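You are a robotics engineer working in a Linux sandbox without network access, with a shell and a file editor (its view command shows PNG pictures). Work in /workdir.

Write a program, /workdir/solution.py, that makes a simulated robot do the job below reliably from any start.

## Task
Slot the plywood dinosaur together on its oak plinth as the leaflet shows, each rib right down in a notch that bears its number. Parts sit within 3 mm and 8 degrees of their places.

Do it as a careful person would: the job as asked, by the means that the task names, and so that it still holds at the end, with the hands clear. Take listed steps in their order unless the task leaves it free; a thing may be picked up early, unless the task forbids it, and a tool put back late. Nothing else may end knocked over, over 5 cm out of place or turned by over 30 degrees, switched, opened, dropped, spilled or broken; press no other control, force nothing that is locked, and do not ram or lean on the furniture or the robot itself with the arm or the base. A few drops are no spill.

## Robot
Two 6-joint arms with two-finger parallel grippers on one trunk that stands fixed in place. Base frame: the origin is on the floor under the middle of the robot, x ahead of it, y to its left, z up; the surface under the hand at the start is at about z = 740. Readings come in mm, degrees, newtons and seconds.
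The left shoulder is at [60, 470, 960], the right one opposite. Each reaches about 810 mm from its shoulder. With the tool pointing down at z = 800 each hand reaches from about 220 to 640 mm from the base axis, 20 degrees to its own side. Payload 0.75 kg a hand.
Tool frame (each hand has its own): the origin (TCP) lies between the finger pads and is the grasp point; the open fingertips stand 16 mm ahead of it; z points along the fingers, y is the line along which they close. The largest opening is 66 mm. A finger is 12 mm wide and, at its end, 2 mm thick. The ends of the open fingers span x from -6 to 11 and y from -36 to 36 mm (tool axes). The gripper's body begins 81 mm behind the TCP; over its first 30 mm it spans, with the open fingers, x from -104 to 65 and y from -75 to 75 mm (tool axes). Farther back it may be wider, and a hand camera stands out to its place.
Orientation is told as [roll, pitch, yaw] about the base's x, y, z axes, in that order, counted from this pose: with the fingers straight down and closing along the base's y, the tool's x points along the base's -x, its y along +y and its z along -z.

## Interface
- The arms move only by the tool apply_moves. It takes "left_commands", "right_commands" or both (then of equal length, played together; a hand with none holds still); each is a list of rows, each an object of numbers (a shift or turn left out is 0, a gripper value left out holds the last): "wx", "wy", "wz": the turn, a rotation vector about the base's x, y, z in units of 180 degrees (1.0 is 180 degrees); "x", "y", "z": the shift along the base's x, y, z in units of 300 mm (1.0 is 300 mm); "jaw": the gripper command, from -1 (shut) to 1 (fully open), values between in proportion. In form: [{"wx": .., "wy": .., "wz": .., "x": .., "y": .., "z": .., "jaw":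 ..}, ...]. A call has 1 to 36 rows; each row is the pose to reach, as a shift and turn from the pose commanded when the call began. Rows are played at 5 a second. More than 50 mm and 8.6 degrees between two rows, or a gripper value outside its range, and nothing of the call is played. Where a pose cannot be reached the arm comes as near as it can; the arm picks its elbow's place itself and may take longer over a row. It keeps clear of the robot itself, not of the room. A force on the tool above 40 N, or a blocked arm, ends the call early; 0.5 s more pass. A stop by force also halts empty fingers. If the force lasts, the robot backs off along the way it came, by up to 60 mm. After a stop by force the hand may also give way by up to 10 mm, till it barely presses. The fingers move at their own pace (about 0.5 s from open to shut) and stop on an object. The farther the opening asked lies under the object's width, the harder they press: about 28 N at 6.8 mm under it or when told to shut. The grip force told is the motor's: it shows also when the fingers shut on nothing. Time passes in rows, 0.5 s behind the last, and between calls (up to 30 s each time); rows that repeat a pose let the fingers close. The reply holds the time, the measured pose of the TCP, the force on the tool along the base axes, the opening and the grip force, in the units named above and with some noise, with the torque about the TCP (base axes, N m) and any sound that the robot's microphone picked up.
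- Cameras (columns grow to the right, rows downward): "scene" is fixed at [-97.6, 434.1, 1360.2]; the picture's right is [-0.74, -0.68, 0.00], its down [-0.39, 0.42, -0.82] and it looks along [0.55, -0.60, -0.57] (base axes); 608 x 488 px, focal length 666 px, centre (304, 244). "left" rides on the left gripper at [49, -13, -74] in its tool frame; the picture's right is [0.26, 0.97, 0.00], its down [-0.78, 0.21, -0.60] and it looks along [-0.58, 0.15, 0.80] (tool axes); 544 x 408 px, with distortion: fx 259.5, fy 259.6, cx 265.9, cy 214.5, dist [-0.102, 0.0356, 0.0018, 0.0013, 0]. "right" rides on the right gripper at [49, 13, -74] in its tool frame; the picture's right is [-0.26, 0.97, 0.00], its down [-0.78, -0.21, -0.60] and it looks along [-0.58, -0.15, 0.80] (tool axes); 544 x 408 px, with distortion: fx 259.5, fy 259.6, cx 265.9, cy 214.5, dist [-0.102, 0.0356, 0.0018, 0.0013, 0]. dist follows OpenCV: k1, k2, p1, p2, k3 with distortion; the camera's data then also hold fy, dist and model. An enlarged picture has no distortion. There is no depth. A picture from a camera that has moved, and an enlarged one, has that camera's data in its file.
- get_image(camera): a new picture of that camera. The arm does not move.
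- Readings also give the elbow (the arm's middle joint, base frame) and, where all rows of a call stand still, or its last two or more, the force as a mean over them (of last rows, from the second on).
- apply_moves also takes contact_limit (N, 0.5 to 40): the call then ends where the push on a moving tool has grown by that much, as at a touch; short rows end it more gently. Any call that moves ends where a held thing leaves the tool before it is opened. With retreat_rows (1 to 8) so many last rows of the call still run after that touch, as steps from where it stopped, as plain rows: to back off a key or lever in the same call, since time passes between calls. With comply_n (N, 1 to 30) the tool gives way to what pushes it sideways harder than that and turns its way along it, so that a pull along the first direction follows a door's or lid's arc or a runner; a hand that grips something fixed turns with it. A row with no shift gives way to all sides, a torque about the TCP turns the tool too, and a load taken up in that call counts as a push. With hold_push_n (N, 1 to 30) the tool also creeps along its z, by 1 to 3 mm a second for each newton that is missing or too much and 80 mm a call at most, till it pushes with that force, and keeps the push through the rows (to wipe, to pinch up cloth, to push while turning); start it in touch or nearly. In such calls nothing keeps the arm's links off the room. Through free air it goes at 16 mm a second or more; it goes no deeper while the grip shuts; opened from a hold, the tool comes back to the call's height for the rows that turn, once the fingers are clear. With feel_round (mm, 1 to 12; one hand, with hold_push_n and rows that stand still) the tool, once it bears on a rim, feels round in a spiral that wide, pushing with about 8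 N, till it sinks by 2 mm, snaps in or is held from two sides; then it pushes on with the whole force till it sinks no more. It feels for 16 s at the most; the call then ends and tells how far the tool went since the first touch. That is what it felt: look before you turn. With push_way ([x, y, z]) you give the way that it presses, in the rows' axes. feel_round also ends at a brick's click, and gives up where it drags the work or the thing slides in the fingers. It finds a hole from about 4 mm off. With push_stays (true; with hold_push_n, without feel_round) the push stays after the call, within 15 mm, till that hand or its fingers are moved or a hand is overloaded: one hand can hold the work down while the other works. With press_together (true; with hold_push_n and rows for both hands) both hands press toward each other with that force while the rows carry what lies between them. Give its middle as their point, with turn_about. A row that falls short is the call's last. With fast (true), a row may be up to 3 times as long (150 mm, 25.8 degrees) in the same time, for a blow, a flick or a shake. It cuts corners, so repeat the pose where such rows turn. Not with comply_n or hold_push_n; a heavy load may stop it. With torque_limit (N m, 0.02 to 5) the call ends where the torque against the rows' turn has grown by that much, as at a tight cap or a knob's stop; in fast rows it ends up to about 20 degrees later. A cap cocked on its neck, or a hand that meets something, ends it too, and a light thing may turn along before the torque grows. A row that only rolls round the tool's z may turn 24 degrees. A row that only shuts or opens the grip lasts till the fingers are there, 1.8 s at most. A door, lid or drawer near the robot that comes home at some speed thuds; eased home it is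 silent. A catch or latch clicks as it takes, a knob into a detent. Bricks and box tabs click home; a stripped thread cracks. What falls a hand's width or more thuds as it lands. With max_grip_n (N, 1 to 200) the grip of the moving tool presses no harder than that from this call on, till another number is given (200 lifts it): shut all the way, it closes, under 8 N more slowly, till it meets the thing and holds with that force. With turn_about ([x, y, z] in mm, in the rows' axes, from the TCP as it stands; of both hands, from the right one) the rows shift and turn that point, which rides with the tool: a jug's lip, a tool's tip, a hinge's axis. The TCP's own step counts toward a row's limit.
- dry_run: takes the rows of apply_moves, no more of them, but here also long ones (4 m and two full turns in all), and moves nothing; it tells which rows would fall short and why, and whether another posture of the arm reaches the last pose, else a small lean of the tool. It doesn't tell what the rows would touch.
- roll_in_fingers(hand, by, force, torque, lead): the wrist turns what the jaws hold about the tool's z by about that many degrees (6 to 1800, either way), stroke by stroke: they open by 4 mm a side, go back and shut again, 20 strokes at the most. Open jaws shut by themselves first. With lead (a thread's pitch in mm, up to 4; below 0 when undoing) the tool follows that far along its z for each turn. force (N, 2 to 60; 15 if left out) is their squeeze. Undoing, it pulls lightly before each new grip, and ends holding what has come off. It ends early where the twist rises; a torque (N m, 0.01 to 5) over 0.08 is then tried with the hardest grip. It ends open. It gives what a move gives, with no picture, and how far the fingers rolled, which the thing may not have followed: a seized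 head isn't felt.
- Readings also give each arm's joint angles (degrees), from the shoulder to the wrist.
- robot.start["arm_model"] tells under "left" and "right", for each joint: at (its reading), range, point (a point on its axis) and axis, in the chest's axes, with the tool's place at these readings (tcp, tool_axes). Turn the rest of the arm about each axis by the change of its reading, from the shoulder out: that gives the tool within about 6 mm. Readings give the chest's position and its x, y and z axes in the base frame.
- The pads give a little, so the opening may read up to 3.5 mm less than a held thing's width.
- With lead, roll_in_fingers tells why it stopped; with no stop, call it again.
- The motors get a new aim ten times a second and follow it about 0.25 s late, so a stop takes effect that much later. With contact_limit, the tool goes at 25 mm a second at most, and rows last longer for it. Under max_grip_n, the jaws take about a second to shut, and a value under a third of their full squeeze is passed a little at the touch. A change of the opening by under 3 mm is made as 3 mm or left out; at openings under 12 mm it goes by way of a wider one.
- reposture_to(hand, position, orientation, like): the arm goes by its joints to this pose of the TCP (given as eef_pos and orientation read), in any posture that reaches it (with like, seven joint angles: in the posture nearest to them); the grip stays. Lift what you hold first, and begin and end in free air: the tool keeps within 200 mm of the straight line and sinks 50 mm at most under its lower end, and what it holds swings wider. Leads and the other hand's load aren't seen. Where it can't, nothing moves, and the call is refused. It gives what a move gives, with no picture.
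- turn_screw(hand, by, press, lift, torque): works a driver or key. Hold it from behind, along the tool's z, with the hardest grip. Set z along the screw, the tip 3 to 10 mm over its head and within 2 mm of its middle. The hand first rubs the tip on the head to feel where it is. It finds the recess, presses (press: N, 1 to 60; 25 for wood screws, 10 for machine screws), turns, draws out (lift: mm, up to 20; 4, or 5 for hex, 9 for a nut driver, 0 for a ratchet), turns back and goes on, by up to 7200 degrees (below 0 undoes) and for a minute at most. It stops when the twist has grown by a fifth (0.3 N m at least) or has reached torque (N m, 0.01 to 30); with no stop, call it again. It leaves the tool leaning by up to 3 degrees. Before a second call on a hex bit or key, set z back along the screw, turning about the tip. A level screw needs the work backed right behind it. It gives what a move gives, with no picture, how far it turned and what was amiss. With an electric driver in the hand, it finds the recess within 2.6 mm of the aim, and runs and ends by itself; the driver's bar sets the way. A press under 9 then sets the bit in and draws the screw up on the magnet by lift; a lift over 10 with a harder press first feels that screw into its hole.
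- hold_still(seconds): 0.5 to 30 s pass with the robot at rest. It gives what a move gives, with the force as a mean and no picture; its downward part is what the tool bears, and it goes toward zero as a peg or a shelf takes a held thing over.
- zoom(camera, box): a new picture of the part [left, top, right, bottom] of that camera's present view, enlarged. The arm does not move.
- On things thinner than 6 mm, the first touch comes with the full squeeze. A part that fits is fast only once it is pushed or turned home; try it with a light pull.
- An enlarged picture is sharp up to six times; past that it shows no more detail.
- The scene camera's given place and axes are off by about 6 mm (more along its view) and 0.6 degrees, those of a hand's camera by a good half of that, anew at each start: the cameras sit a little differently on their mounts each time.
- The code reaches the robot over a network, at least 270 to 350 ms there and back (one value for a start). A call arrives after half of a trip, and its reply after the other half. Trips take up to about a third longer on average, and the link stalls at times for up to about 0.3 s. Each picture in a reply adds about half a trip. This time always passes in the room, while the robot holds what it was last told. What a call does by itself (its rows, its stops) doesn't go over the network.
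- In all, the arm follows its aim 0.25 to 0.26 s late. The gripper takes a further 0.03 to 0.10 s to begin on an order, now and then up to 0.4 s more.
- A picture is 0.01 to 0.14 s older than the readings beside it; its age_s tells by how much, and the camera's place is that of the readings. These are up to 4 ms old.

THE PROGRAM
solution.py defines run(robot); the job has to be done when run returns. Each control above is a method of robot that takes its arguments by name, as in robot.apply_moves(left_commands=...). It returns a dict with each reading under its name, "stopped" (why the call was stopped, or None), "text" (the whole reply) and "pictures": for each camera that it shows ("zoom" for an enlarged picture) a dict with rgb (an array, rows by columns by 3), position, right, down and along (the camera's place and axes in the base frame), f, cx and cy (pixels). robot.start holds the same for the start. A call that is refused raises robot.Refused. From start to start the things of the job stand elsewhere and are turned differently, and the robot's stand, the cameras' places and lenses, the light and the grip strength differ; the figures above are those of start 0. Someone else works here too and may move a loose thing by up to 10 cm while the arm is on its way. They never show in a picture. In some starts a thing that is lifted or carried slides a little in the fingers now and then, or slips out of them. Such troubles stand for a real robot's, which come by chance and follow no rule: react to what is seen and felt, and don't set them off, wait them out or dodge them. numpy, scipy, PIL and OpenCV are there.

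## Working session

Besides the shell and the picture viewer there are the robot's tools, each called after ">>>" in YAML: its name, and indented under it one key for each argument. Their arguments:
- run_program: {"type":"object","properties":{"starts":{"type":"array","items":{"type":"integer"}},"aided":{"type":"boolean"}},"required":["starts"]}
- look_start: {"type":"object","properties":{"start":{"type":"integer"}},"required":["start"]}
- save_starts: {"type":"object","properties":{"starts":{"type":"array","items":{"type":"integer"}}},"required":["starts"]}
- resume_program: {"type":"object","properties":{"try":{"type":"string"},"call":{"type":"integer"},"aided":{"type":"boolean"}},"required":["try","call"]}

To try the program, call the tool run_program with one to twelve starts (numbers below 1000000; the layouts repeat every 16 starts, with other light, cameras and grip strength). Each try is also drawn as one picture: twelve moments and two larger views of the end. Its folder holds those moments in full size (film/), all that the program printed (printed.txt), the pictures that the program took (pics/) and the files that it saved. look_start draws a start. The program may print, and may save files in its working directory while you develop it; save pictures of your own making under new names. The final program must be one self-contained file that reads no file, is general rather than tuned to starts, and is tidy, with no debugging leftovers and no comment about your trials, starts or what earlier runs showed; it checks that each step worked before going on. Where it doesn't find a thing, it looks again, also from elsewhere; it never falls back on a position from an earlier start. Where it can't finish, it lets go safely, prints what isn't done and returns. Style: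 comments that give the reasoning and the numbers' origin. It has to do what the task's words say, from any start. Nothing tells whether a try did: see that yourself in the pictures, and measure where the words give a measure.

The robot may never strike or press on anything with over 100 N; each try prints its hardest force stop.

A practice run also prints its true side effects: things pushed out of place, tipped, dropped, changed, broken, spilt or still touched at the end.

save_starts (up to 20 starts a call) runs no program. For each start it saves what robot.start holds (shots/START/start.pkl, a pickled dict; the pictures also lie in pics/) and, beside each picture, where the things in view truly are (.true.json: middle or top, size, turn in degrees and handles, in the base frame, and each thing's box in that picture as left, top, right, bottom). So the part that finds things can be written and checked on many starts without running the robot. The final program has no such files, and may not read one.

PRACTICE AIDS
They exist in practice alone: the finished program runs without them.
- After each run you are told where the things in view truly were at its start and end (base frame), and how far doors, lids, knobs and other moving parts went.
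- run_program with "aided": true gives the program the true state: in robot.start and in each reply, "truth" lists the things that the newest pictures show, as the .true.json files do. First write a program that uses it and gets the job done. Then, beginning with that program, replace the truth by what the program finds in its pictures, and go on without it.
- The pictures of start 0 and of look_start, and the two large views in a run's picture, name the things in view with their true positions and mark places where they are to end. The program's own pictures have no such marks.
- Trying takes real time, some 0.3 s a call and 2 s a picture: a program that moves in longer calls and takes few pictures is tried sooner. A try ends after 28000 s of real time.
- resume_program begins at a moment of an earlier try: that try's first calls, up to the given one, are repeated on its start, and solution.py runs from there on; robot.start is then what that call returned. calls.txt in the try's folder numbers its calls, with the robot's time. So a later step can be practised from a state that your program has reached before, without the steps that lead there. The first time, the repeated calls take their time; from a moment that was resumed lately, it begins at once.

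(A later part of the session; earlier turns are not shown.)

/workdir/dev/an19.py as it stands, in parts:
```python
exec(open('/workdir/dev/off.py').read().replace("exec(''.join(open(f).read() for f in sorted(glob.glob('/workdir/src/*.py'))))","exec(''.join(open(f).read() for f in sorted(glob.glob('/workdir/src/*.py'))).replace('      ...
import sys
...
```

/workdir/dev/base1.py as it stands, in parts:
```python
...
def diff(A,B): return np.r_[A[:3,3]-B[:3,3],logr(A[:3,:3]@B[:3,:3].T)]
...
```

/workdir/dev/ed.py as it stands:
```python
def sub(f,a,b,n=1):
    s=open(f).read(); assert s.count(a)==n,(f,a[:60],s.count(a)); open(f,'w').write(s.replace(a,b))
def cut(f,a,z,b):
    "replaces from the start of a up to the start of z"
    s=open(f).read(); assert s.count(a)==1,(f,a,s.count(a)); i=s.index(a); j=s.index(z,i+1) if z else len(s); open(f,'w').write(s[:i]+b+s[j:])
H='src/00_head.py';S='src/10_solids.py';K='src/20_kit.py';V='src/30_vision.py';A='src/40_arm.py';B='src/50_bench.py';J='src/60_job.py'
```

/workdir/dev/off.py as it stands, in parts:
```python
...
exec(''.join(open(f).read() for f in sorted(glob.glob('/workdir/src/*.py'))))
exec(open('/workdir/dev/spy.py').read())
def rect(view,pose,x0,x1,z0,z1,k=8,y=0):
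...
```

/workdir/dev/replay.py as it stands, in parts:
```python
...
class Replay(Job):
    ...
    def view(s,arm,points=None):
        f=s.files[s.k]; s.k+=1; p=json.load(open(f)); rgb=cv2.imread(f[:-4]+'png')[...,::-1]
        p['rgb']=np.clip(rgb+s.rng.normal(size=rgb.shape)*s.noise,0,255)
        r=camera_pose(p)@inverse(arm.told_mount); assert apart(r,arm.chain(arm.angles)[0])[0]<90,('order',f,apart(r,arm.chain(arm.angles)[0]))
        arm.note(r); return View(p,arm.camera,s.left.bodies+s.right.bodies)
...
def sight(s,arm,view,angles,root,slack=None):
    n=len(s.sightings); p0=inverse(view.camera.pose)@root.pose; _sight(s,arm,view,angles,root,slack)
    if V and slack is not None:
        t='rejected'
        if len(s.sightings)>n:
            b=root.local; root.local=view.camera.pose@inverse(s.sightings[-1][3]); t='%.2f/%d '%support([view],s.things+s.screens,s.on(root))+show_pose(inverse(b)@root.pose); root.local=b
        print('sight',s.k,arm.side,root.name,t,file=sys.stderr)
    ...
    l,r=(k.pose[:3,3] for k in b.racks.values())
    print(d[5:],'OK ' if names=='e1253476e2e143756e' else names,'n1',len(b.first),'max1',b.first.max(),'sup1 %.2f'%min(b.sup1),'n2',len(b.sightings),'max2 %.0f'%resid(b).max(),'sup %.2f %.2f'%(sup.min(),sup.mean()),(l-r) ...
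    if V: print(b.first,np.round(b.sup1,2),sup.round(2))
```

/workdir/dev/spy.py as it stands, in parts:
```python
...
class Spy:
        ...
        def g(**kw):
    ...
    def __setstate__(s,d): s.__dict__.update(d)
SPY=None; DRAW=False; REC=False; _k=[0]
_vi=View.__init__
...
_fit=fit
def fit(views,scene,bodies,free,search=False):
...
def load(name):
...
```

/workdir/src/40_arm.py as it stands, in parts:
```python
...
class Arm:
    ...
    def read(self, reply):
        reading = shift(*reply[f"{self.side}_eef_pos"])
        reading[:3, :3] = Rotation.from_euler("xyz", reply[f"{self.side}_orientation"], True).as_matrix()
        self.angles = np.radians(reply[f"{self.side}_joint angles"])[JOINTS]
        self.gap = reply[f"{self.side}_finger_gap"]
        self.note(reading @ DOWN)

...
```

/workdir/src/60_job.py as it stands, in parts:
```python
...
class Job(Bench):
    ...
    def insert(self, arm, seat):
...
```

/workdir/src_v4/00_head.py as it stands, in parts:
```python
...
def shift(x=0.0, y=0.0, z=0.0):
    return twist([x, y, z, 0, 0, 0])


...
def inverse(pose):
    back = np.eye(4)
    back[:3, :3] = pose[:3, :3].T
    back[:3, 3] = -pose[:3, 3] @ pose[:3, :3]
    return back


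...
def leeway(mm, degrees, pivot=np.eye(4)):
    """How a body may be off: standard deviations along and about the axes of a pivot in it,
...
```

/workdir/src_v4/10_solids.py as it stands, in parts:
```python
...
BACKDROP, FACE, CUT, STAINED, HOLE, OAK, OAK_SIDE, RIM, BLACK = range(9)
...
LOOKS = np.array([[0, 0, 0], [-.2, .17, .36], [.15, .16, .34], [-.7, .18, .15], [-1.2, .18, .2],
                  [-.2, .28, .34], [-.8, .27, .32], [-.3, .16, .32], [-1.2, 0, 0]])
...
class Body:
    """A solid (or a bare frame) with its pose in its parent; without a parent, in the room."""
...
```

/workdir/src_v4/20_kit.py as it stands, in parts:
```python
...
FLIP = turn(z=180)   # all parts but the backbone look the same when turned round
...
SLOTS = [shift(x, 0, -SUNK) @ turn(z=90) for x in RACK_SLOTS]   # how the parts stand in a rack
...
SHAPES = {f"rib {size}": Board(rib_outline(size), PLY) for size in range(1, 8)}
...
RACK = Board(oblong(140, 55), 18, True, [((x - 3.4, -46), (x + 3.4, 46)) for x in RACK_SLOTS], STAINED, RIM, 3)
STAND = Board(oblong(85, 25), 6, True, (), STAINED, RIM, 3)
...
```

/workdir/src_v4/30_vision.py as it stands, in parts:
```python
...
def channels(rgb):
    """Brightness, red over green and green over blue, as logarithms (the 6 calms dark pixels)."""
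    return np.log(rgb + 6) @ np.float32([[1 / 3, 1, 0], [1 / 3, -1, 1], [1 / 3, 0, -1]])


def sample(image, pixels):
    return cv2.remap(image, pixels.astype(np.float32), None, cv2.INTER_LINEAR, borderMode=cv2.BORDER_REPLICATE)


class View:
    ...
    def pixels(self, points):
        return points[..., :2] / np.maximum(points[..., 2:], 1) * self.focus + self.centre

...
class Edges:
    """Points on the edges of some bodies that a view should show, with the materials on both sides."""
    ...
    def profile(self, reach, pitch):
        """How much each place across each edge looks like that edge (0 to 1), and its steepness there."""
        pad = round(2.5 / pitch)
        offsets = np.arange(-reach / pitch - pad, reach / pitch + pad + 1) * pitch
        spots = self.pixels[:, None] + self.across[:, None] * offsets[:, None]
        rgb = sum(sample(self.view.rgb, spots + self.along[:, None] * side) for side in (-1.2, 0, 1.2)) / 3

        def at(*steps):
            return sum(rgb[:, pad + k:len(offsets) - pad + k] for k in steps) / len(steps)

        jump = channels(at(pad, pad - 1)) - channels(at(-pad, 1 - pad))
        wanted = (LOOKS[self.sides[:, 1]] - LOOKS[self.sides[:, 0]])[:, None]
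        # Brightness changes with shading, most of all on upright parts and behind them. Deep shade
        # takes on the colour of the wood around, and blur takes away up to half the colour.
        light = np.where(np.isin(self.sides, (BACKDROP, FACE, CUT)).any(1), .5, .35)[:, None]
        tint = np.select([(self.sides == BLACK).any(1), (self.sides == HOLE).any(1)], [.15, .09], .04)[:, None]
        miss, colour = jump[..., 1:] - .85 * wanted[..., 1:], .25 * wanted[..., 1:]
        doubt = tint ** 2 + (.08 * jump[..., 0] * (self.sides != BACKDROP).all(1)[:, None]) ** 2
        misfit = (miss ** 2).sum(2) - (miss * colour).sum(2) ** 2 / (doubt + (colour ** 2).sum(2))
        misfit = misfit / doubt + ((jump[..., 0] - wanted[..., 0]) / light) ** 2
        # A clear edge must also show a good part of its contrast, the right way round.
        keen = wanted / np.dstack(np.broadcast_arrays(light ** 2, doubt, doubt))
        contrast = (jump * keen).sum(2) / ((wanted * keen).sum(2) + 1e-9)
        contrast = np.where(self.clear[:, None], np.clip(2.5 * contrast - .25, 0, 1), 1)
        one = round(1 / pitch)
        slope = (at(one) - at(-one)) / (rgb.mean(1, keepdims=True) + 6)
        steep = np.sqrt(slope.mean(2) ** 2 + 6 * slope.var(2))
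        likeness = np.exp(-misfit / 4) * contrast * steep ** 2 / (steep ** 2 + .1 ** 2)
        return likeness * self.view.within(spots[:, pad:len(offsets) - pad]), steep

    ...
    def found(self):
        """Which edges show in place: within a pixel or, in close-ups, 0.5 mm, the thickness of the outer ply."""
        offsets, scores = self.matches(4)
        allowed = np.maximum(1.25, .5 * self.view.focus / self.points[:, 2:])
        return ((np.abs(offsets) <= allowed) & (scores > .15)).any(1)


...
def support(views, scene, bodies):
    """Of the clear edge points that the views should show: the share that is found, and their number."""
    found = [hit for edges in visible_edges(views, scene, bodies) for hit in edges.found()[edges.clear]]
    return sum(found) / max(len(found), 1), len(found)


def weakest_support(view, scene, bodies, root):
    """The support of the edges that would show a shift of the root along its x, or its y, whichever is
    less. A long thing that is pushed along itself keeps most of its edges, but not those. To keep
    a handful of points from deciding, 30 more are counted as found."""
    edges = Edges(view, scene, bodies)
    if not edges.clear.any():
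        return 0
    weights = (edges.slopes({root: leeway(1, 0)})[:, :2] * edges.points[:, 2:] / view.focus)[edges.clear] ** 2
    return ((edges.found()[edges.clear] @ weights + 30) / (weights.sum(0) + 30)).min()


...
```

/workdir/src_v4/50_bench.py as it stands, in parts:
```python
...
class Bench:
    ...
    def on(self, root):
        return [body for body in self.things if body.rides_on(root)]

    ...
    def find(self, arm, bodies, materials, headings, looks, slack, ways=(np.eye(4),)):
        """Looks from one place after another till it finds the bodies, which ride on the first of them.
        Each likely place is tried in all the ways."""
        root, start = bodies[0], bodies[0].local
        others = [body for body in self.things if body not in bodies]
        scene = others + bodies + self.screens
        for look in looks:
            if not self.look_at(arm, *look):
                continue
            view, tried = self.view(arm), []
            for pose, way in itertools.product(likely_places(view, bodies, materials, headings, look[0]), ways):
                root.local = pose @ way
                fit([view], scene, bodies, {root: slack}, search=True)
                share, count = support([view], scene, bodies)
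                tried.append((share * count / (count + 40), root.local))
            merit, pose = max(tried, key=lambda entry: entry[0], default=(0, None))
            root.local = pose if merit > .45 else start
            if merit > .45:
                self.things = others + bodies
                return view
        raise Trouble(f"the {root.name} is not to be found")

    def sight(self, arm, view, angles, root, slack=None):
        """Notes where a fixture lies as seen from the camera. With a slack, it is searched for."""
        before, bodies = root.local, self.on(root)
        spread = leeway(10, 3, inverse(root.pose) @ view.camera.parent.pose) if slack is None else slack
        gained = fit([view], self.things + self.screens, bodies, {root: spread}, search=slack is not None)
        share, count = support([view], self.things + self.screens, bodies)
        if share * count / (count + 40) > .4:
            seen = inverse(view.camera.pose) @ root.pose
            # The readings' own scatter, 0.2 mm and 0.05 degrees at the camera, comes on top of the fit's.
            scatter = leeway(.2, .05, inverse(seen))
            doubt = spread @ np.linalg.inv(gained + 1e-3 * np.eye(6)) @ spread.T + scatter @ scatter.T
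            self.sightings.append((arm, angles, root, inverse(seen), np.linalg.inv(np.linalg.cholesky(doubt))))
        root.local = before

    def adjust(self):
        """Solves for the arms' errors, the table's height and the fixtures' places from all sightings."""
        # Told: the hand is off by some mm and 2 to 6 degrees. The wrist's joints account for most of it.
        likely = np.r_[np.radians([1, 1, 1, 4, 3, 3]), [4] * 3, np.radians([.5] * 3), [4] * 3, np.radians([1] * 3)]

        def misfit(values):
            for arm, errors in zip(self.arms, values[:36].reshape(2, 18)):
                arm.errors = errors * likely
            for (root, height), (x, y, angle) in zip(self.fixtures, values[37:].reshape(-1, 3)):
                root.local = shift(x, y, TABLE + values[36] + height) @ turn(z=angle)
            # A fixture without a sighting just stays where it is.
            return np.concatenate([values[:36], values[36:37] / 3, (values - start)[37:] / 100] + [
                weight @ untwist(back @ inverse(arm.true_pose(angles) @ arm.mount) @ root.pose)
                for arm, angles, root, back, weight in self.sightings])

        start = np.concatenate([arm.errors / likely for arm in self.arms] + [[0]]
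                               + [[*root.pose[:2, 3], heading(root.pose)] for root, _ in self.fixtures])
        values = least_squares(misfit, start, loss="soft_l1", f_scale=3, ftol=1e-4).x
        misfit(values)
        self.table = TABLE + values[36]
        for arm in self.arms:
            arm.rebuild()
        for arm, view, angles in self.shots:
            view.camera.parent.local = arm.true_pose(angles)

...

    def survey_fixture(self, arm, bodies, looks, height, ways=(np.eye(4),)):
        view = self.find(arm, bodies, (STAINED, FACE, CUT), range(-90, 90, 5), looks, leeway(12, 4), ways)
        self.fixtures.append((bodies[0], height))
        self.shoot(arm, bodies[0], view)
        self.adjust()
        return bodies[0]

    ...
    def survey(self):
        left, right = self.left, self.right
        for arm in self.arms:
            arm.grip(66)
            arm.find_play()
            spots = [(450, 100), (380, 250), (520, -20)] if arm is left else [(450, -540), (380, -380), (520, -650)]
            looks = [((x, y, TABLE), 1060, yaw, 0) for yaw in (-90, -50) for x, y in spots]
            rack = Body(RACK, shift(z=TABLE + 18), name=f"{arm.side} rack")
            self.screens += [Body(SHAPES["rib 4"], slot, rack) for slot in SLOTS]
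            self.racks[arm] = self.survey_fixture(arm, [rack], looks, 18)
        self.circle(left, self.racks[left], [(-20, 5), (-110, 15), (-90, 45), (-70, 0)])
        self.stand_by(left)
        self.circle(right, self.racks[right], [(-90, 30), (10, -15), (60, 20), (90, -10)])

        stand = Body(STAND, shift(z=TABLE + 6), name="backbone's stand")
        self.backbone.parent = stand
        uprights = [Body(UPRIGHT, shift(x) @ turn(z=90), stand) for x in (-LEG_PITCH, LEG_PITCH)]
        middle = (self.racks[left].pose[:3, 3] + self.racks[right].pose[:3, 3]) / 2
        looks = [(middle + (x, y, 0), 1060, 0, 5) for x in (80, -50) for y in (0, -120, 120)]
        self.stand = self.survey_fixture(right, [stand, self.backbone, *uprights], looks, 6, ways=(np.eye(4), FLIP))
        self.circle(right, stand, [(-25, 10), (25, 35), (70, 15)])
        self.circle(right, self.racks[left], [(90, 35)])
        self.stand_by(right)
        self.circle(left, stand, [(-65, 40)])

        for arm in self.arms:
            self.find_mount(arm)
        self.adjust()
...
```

```bash
cd /workdir; export OMP_NUM_THREADS=1 OPENBLAS_NUM_THREADS=1; python3 dev/replay.py -v runs/044_start135 2>&1 | sed -n '1,7p;15,20p'
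```

```text
sight 1 left left rack 0.70/432 [-0.  -0.1 -0.3] [-0.1  0.1 -0.1]
sight 2 right right rack 0.82/409 [ 0.  -0.1 -0.2] [ 0.1  0.1 -0. ]
sight 3 left left rack 0.60/349 [13.   4.9  2.3] [ 0.6 -0.5 -0.2]
sight 4 left left rack 0.76/454 [-22.9   1.1   1.5] [-0.1  0.1 -0.7]
sight 5 left left rack 0.80/433 [-26.6  -2.5   4. ] [ 0.  -0.7 -1.9]
sight 6 left left rack 0.74/390 [-19.6   2.4   1.6] [ 0.6  0.4 -0.5]
sight 7 right right rack 0.80/462 [-0.6 -0.8 -0.1] [ 0.1  0.  -0. ]
sight 15 right left rack 0.78/459 [ 15.2 -34.2  -0.1] [ 0.1 -1.5  2.7]
sight 16 left backbone's stand 0.75/595 [ -6.8  -0.2 -14.4] [-0.6  1.8 -0.1]
044_start135 e2364175e2e143756e n1 16 max1 37.0 sup1 0.11 n2 29 max2 53 sup 0.15 0.75 [ -4.2 651.2   0. ] 741.6 67s
[18.  1.  6.  6. 12. 37.  1.  1.  1.  1.  1.  1.  2.  1.  2.  2.] [0.21 0.82 0.42 0.23 0.44 0.11 0.79 0.75 0.79 0.76 0.64 0.71 0.45 0.55 0.85 0.57] [0.56 0.94 0.15 0.71 0.79 0.46 0.89 0.9  0.85 0.87 0.86 0.93 0.74 0.85 0.73 0.81]
```

```bash
cd /workdir; export OMP_NUM_THREADS=1 OPENBLAS_NUM_THREADS=1; python3 - <<'E'
import sys; sys.path.insert(0,'dev')
from ed import *
cut(B,'    def sight(self','    def adjust(','''    def sight(self, arm, view, angles, root, slack=None):
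        """Notes where a fixture lies as seen from the camera. With a slack, it is searched for."""
        before, bodies, scene = root.local, self.on(root), self.things + self.screens
        spread = leeway(10, 3, inverse(root.pose) @ view.camera.parent.pose)
        starts, tried = [before], []
        if slack is not None:
            fit([view], scene, bodies, {root: slack}, search=True)
            # A rack that is matched one slot off still shows most of its edges, so those places compete.
            starts = [root.local @ shift(x) for x in ((0, -30, 30) if root.solid is RACK else (0,))]
        for root.local in starts:
            gained = fit([view], scene, bodies, {root: spread})
            tried.append((certainty([view], scene, bodies), inverse(view.camera.pose) @ root.pose, gained))
        if slack is not None and len(tried) > 1: ALIAS.append([t[0] for t in tried])  #DEV
        merit, seen, gained = max(tried, key=lambda entry: entry[0])
        if merit > .4:
            # The readings' own scatter, 0.2 mm and 0.05 degrees at the camera, comes on top of the fit's.
            scatter = leeway(.2, .05, inverse(seen))
            doubt = spread @ np.linalg.inv(gained + 1e-3 * np.eye(6)) @ spread.T + scatter @ scatter.T
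            self.sightings.append((arm, angles, root, inverse(seen), np.linalg.inv(np.linalg.cholesky(doubt))))
        root.local = before

''')
sub(B,'''                share, count = support([view], scene, bodies)
                tried.append((share * count / (count + 40), root.local))
''','''                tried.append((certainty([view], scene, bodies), root.local))
''')
sub(V,'''def weakest_support(''','''def certainty(views, scene, bodies):
    """The support, marked down where it rests on few points."""
    share, count = support(views, scene, bodies)
    return share * count / (count + 40)


def weakest_support(''')
sub(B,'''        values = least_squares(misfit, start, loss="soft_l1", f_scale=3, ftol=1e-4).x
''','''        values = start
        for loss in ("soft_l1", "cauchy"):   # the second round all but ignores a sighting that does not agree
            values = least_squares(misfit, values, loss=loss, f_scale=3, ftol=1e-4).x
''')
sub('dev/spy.py','SPY=None; DRAW','ALIAS=[]; SPY=None; DRAW')
sub('dev/replay.py',"'%.0fs'%(_tm.time()-t),flush=True)","'%.0fs'%(_tm.time()-t),'margin',np.sort([np.diff(np.sort(a))[-1] for a in ALIAS])[:2],'alias',sum(np.argmax(a)>0 for a in ALIAS),flush=True); ALIAS.clear()")
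E
(python3 dev/replay.py runs/043_start135 runs/043_start1{28,29,30,31,32,33} runs/038_start113 > /tmp/a1 2>&1 &
python3 dev/replay.py runs/044_start135 runs/043_start1{34,36,37,38,41} runs/038_start{117,120} > /tmp/a2 2>&1; wait); cat /tmp/a1 /tmp/a2
```

```text
043_start135 OK  n1 16 max1 73.0 sup1 0.62 n2 31 max2 2 sup 0.82 0.87 [ -1.9 650.9   0. ] 740.3 81s margin [0.01 0.02] alias 2
043_start128 OK  n1 16 max1 1.0 sup1 0.63 n2 32 max2 2 sup 0.78 0.86 [ -6.5 650.6   0. ] 740.3 70s margin [0.01 0.01] alias 0
043_start129 OK  n1 16 max1 1.0 sup1 0.60 n2 34 max2 2 sup 0.79 0.86 [ -7.2 650.8   0. ] 739.1 70s margin [0.   0.03] alias 0
043_start130 OK  n1 16 max1 75.0 sup1 0.65 n2 32 max2 2 sup 0.80 0.86 [  6.6 650.8   0. ] 739.5 76s margin [0.02 0.04] alias 1
043_start131 OK  n1 16 max1 1.0 sup1 0.61 n2 33 max2 2 sup 0.83 0.87 [ -2.7 650.5   0. ] 739.2 70s margin [0.02 0.03] alias 0
043_start132 OK  n1 16 max1 1.0 sup1 0.54 n2 33 max2 2 sup 0.73 0.84 [ -6.5 650.6   0. ] 739.7 65s margin [0.02 0.03] alias 0
043_start133 OK  n1 16 max1 1.0 sup1 0.56 n2 31 max2 2 sup 0.80 0.87 [ -4.7 650.6   0. ] 740.4 67s margin [0.02 0.03] alias 0
runs/038_start113 AssertionError(('order', 'runs/038_start113/pics/010_zoom.json', (np.float64(639.5173672623563), np.float64(29.138340918282733))))
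044_start135 OK  n1 16 max1 1.0 sup1 0.70 n2 31 max2 2 sup 0.82 0.87 [ -2.3 651.    0. ] 740.3 70s margin [0.01 0.01] alias 1
043_start134 OK  n1 16 max1 1.0 sup1 0.61 n2 33 max2 2 sup 0.83 0.86 [  2.1 650.8   0. ] 740.9 71s margin [0.02 0.03] alias 0
043_start136 OK  n1 16 max1 71.0 sup1 0.62 n2 33 max2 2 sup 0.81 0.87 [  4.7 651.1   0. ] 739.0 78s margin [0.01 0.05] alias 1
043_start137 OK  n1 16 max1 72.0 sup1 0.59 n2 34 max2 2 sup 0.78 0.85 [ -5.6 650.9   0. ] 739.3 81s margin [0.01 0.03] alias 1
043_start138 OK  n1 16 max1 74.0 sup1 0.60 n2 33 max2 2 sup 0.82 0.87 [ -3.7 650.5   0. ] 739.8 78s margin [0.   0.02] alias 1
043_start141 OK  n1 16 max1 1.0 sup1 0.71 n2 33 max2 2 sup 0.82 0.86 [ -2.  651.1   0. ] 740.5 69s margin [0.   0.03] alias 0
runs/038_start117 AssertionError(('order', 'runs/038_start117/pics/010_zoom.json', (np.float64(638.7368978513449), np.float64(29.382523797266536))))
runs/038_start120 AssertionError(('order', 'runs/038_start120/pics/010_zoom.json', (np.float64(633.6376472896367), np.float64(29.218205315501596))))
```

```bash
cd /workdir; export OMP_NUM_THREADS=1 OPENBLAS_NUM_THREADS=1; cat > dev/an25.py <<'E'
exec(open('/workdir/dev/off.py').read())
import sys
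for d in sys.argv[1:]:
    out=[]; seen=set()
    for f in sorted(glob.glob('/workdir/'+d+'/fits/*_find.pkl')):
        views,scene,bodies,free,search=load(f); root=bodies[0]
        if root.solid is not RACK or root.name in seen: continue
        seen.add(root.name)
        scene=scene+[Body(SHAPES['rib 4'],s,root) for s in SLOTS]*(not any(b.parent is root for b in scene))
        s0=root.local; r=[];p=[]
        for x in (0,-30,30):
            root.local=s0@shift(x); _fit(views,scene,bodies,free,True); r.append(certainty(views,scene,bodies)); p.append((inverse(s0)@root.local)[0,3])
        out.append('%s %s'%(np.round(r,2),np.round(p).astype(int)))
    print(d[5:],*out,flush=True)
E
(python3 dev/an25.py runs/044* runs/038* runs/033_start{2,4,5,6} > /tmp/a1 2>&1 &
python3 dev/an25.py runs/035* runs/033_start{7,8,9,10,11,12} > /tmp/a2 2>&1; wait); cat /tmp/a1 /tmp/a2
```

```text
044_start131 [0.67 0.67 0.67] [-12 -12 -12] [0.53 0.54 0.53] [2 2 2]
044_start135 [0.64 0.75 0.55] [  5 -25  35] [0.75 0.62 0.74] [  4 -26   4]
038_start112 [0.72 0.6  0.72] [ -5 -35  -5] [0.53 0.52 0.52] [2 2 2]
038_start113 [0.63 0.63 0.63] [-8 -8 -8] [0.52 0.51 0.52] [1 1 1]
038_start114 [0.76 0.75 0.75] [-3 -3 -3] [0.78 0.77 0.77] [1 0 1]
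038_start115 [0.66 0.65 0.65] [-10 -10 -10] [0.57 0.57 0.57] [1 0 1]
038_start117 [0.66 0.66 0.54] [-10 -10  20] [0.63 0.63 0.63] [3 3 3]
038_start118 [0.71 0.71 0.72] [-5 -5 -5] [0.53 0.54 0.53] [0 0 0]
038_start120 [0.71 0.71 0.71] [5 5 5] [0.79 0.79 0.79] [-2 -2 -2]
038_start121 [0.64 0.53 0.64] [ 10 -20  10] [0.6  0.6  0.61] [1 1 1]
038_start124 [0.71 0.6  0.71] [ -5 -35  -5] [0.7 0.7 0.7] [0 0 0]
038_start125 [0.75 0.75 0.76] [-1 -1 -1] [0.77 0.77 0.77] [-9 -9 -9]
038_start126 [0.71 0.72 0.71] [-6 -6 -6] [0.55 0.55 0.55] [2 1 2]
038_start127 [0.7 0.7 0.7] [-5 -5 -5] [0.61 0.61 0.61] [-7 -7 -7]
033_start2 [0.78 0.79 0.79] [-5 -5 -5] [0.77 0.76 0.77] [1 1 1]
033_start4 [0.69 0.55 0.69] [ -4 -34  -4] [0.62 0.52 0.61] [  0 -30   0]
033_start5 [0.67 0.67 0.56] [-10 -10  20] [0.64 0.63 0.63] [ 0 -1  0]
033_start6 [0.69 0.71 0.7 ] [-4 -4 -4] [0.54 0.55 0.54] [0 0 0]
035_start100 [0.66 0.54 0.65] [ -6 -35  -6] [0.58 0.5  0.59] [  2 -28   2]
035_start101 [0.66 0.67 0.54] [-10 -10  20] [0.63 0.62 0.64] [0 0 0]
035_start102 [0.72 0.72 0.72] [-3 -3 -3] [0.54 0.54 0.53] [0 0 1]
035_start103 [0.77 0.78 0.62] [-5 -5 25] [0.76 0.76 0.76] [-2 -2 -2]
035_start104 [0.66 0.66 0.66] [-3 -3 -3] [0.64 0.63 0.64] [-4 -4 -4]
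035_start105 [0.68 0.56 0.68] [  5 -25   5] [0.61 0.61 0.61] [2 2 2]
035_start106 [0.78 0.79 0.78] [-4 -4 -4] [0.79 0.78 0.78] [2 2 2]
035_start107 [0.8 0.8 0.8] [-5 -5 -5] [0.77 0.62 0.77] [  4 -26   4]
035_start108 [0.7  0.59 0.7 ] [ -4 -34  -4] [0.7 0.7 0.7] [1 1 1]
035_start109 [0.71 0.71 0.71] [-2 -2 -2] [0.78 0.77 0.77] [-8 -8 -8]
035_start110 [0.64 0.69 0.64] [-8 -8 -8] [0.53 0.53 0.53] [2 2 2]
035_start111 [0.69 0.68 0.68] [-6 -6 -6] [0.61 0.61 0.61] [-8 -8 -8]
033_start7 [0.76 0.77 0.55] [-23 -23  38] [0.76 0.62 0.76] [  2 -28   2]
033_start8 [0.73 0.74 0.73] [-5 -5 -5] [0.76 0.76 0.76] [-2 -2 -2]
033_start9 [0.63 0.52 0.63] [  6 -24   6] [0.73 0.73 0.73] [1 1 1]
033_start10 [0.77 0.67 0.63] [ -4 -34  26] [0.77 0.64 0.78] [  1 -28   2]
033_start11 [0.75 0.75 0.62] [-8 -8 22] [0.77 0.64 0.77] [  5 -25   5]
033_start12 [0.69 0.69 0.69] [-6 -6 -6] [0.64 0.69 0.53] [2 2 2]
```

```bash
cd /workdir; export OMP_NUM_THREADS=1 OPENBLAS_NUM_THREADS=1; python3 - <<'E'
import sys; sys.path.insert(0,'dev')
from ed import *
cut(B,'    def sight(self','            # The readings\' own scatter','''    def sight(self, arm, view, angles, root, slack=None):
        """Notes where a fixture lies as seen from the camera. With a slack, it is searched for."""
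        before, bodies, scene = root.local, self.on(root), self.things + self.screens
        spread = leeway(10, 3, inverse(root.pose) @ view.camera.parent.pose) if slack is None else slack
        gained = fit([view], scene, bodies, {root: spread}, search=slack is not None)
        if certainty([view], scene, bodies) > .4:
            seen = inverse(view.camera.pose) @ root.pose
''')
sub(B,'''height, ways=(np.eye(4),)):
        view''','''height, ways):
        view''')
sub(B,'''            self.racks[arm] = self.survey_fixture(arm, [rack], looks, 18)
''','''            # A rack that is matched one slot off still shows most of its edges, so those places compete.
            self.racks[arm] = self.survey_fixture(arm, [rack], looks, 18, [shift(x) for x in (0, -30, 30)])
''')
sub(B,"looks, 6, ways=(np.eye(4), FLIP))","looks, 6, [np.eye(4), FLIP])")
sub('dev/spy.py','ALIAS=[]; ','')
sub('dev/replay.py',"'margin',np.sort([np.diff(np.sort(a))[-1] for a in ALIAS])[:2],'alias',sum(np.argmax(a)>0 for a in ALIAS),flush=True); ALIAS.clear()","flush=True)")
E
cat > dev/an26.py <<'E'
# measured jumps across true edges, per material pair, over the saved fits
exec(open('/workdir/dev/off.py').read())
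import sys,random,pickle
random.seed(0); rows=[]
fs=sorted(glob.glob('/workdir/runs/03[358]*/fits/*_take.pkl')); fs=random.sample(fs,260)
ff=[f for f in sorted(glob.glob('/workdir/runs/03[58]*/fits/00[0-9]_find.pkl'))]
for f in fs+ff:
    views,scene,bodies,free,search=load(f)
    if bodies[0].solid is STAND or (bodies[0].solid is not RACK and not (bodies[0].parent and bodies[0].parent.solid is RACK)): continue
    _fit(views,scene,bodies,free,search); sh,n=support(views,scene,bodies)
    if sh<.45: continue
    e=Edges(views[0],scene,bodies); ok=e.found(); s=np.sort(e.sides,1)
    for p in np.unique(s,axis=0):
        m=(s==p).all(1); sg=np.where(e.sides[m,0]==p[0],1,-1)[:,None]
        if m.sum()<12 or not e.clear[m].all(): continue
        a,b=(channels(sample(cv2.blur(e.view.rgb,(3,3)),(e.pixels[m]+k*sg*e.across[m])[:,None])[:,0]) for k in (-3,3))
        rows.append((f,bodies[0].solid is RACK,tuple(p),m.sum(),ok[m].mean(),*np.median(b-a,0)))
pickle.dump(rows,open('/tmp/rows.pkl','wb'))
names='BACKDROP FACE CUT STAINED HOLE OAK OAK_SIDE RIM BLACK'.split()
for key in sorted({r[1:3] for r in rows}):
    R=np.array([r[3:] for r in rows if r[1:3]==key])
    if len(R)<5: continue
    print('rack' if key[0] else 'part',names[key[1][0]],names[key[1][1]],len(R),'n',int(np.median(R[:,0])),'found',np.percentile(R[:,1],[3,20,50]),'want',LOOKS[key[1][1]]-LOOKS[key[1][0]],*[np.percentile(R[:,k],[3,20,50,80,97]) for k in (2,3,4)])
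E
python3 dev/an26.py
```

```text
part BACKDROP FACE 104 n 21 found [0.98 1.   1.  ] want [-0.2   0.17  0.36] [-0.7  -0.41 -0.24 -0.11 -0.02] [0.11 0.14 0.16 0.17 0.22] [0.27 0.3  0.31 0.33 0.38]
part BACKDROP CUT 113 n 19 found [0.79 0.97 1.  ] want [0.15 0.16 0.34] [-0.28 -0.14 -0.04  0.12  0.23] [0.08 0.11 0.15 0.17 0.19] [0.24 0.27 0.3  0.33 0.34]
part FACE STAINED 14 n 16 found [0.45 0.6  0.77] want [-0.5   0.01 -0.21] [-0.86 -0.52 -0.44 -0.33  0.13] [-0.03 -0.01  0.07  0.08  0.09] [-0.24 -0.17 -0.1  -0.07 -0.06]
part FACE HOLE 131 n 21 found [0.53 0.82 0.93] want [-1.    0.01 -0.16] [-1.61 -1.18 -0.89 -0.68 -0.18] [-0.04 -0.02  0.02  0.04  0.08] [-0.23 -0.2  -0.16 -0.11 -0.03]
part CUT STAINED 173 n 34 found [0.46 0.71 0.95] want [-0.85  0.02 -0.19] [-1.13 -0.95 -0.72 -0.47 -0.08] [-0.06 -0.03  0.03  0.05  0.08] [-0.27 -0.22 -0.15 -0.13 -0.09]
rack BACKDROP STAINED 69 n 145 found [0.39 0.6  0.74] want [-0.7   0.18  0.15] [-0.5  -0.41 -0.27 -0.15 -0.03] [0.03 0.14 0.17 0.18 0.19] [0.09 0.12 0.14 0.16 0.18]
rack BACKDROP RIM 35 n 100 found [0.76 0.86 1.  ] want [-0.3   0.16  0.32] [-0.28 -0.17 -0.13 -0.06  0.01] [0.16 0.16 0.16 0.17 0.18] [0.2  0.22 0.25 0.26 0.28]
rack STAINED HOLE 69 n 557 found [0.33 0.42 0.46] want [-0.5   0.    0.05] [-0.5  -0.4  -0.26 -0.11 -0.01] [-0.01 -0.01  0.01  0.01  0.02] [0.03 0.05 0.07 0.09 0.11]
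rack STAINED RIM 35 n 91 found [0.   0.31 0.77] want [ 0.4  -0.02  0.17] [0.12 0.21 0.34 0.42 0.46] [-0.15 -0.11 -0.09 -0.07 -0.07] [-0.1  -0.03  0.    0.05  0.07]
```

```bash
cd /workdir; export OMP_NUM_THREADS=1 OPENBLAS_NUM_THREADS=1; cat > dev/an27.py <<'E'
import sys,glob,random
tint=sys.argv[1]
src=''.join(open(f).read() for f in sorted(glob.glob('/workdir/src/*.py')))
a='(self.sides == HOLE).any(1)], [.15, .09], .04)'; assert a in src
exec(src.replace(a,'(self.sides == HOLE).any(1),(self.sides == STAINED).any(1)], [.15, .09,%s], .04)'%tint)); exec(open('/workdir/dev/spy.py').read())
random.seed(0); fs=sorted(glob.glob('/workdir/runs/03[358]*/fits/*_take.pkl')); fs=random.sample(fs,300)+['/workdir/runs/044_start131/fits/081_take.pkl']; R=[]
for f in fs:
    views,scene,bodies,free,search=load(f); p=bodies[0]
    if not(p.parent and p.parent.solid is RACK): continue
    _fit(views,scene,bodies,free,search); g=p.local; s=support(views,scene,bodies)[0]; p.local=g@shift(y=2); R.append((s,support(views,scene,bodies)[0]))
R=np.array(R); print(tint,len(R),np.percentile(R[:,0],[0,2,10,50]),np.percentile(R[:,1],[50,90,100]),R[-1])
Q=[]
for f in sorted(glob.glob('/workdir/runs/038*/fits/00[0-9]_find.pkl')):
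    views,scene,bodies,free,search=load(f); p=bodies[0]
    if p.solid is not RACK: continue
    _fit(views,scene,bodies,free,search); g=p.local; s=certainty(views,scene,bodies); p.local=g@shift(30); _fit(views,scene,bodies,free); t=certainty(views,scene,bodies); p.local=g@shift(10,10); Q.append((s,s-t,certainty(views,scene,bodies)))
print(np.percentile(Q,[0,20,50,100],axis=0).T)
E
(python3 dev/an27.py .04 > /tmp/a1 2>&1 & python3 dev/an27.py .07 > /tmp/a2 2>&1; wait); cat /tmp/a1 /tmp/a2
```

```text
.04 224 [0.47 0.61 0.76 0.94] [0.07 0.2  0.44] [0.47 0.02]
[[0.52 0.59 0.68 0.79]
 [0.08 0.11 0.13 0.18]
 [0.04 0.05 0.09 0.12]]
.07 224 [0.55 0.76 0.85 0.96] [0.08 0.2  0.44] [0.55 0.02]
[[0.53 0.61 0.7  0.82]
 [0.09 0.12 0.14 0.19]
 [0.04 0.06 0.1  0.14]]
```

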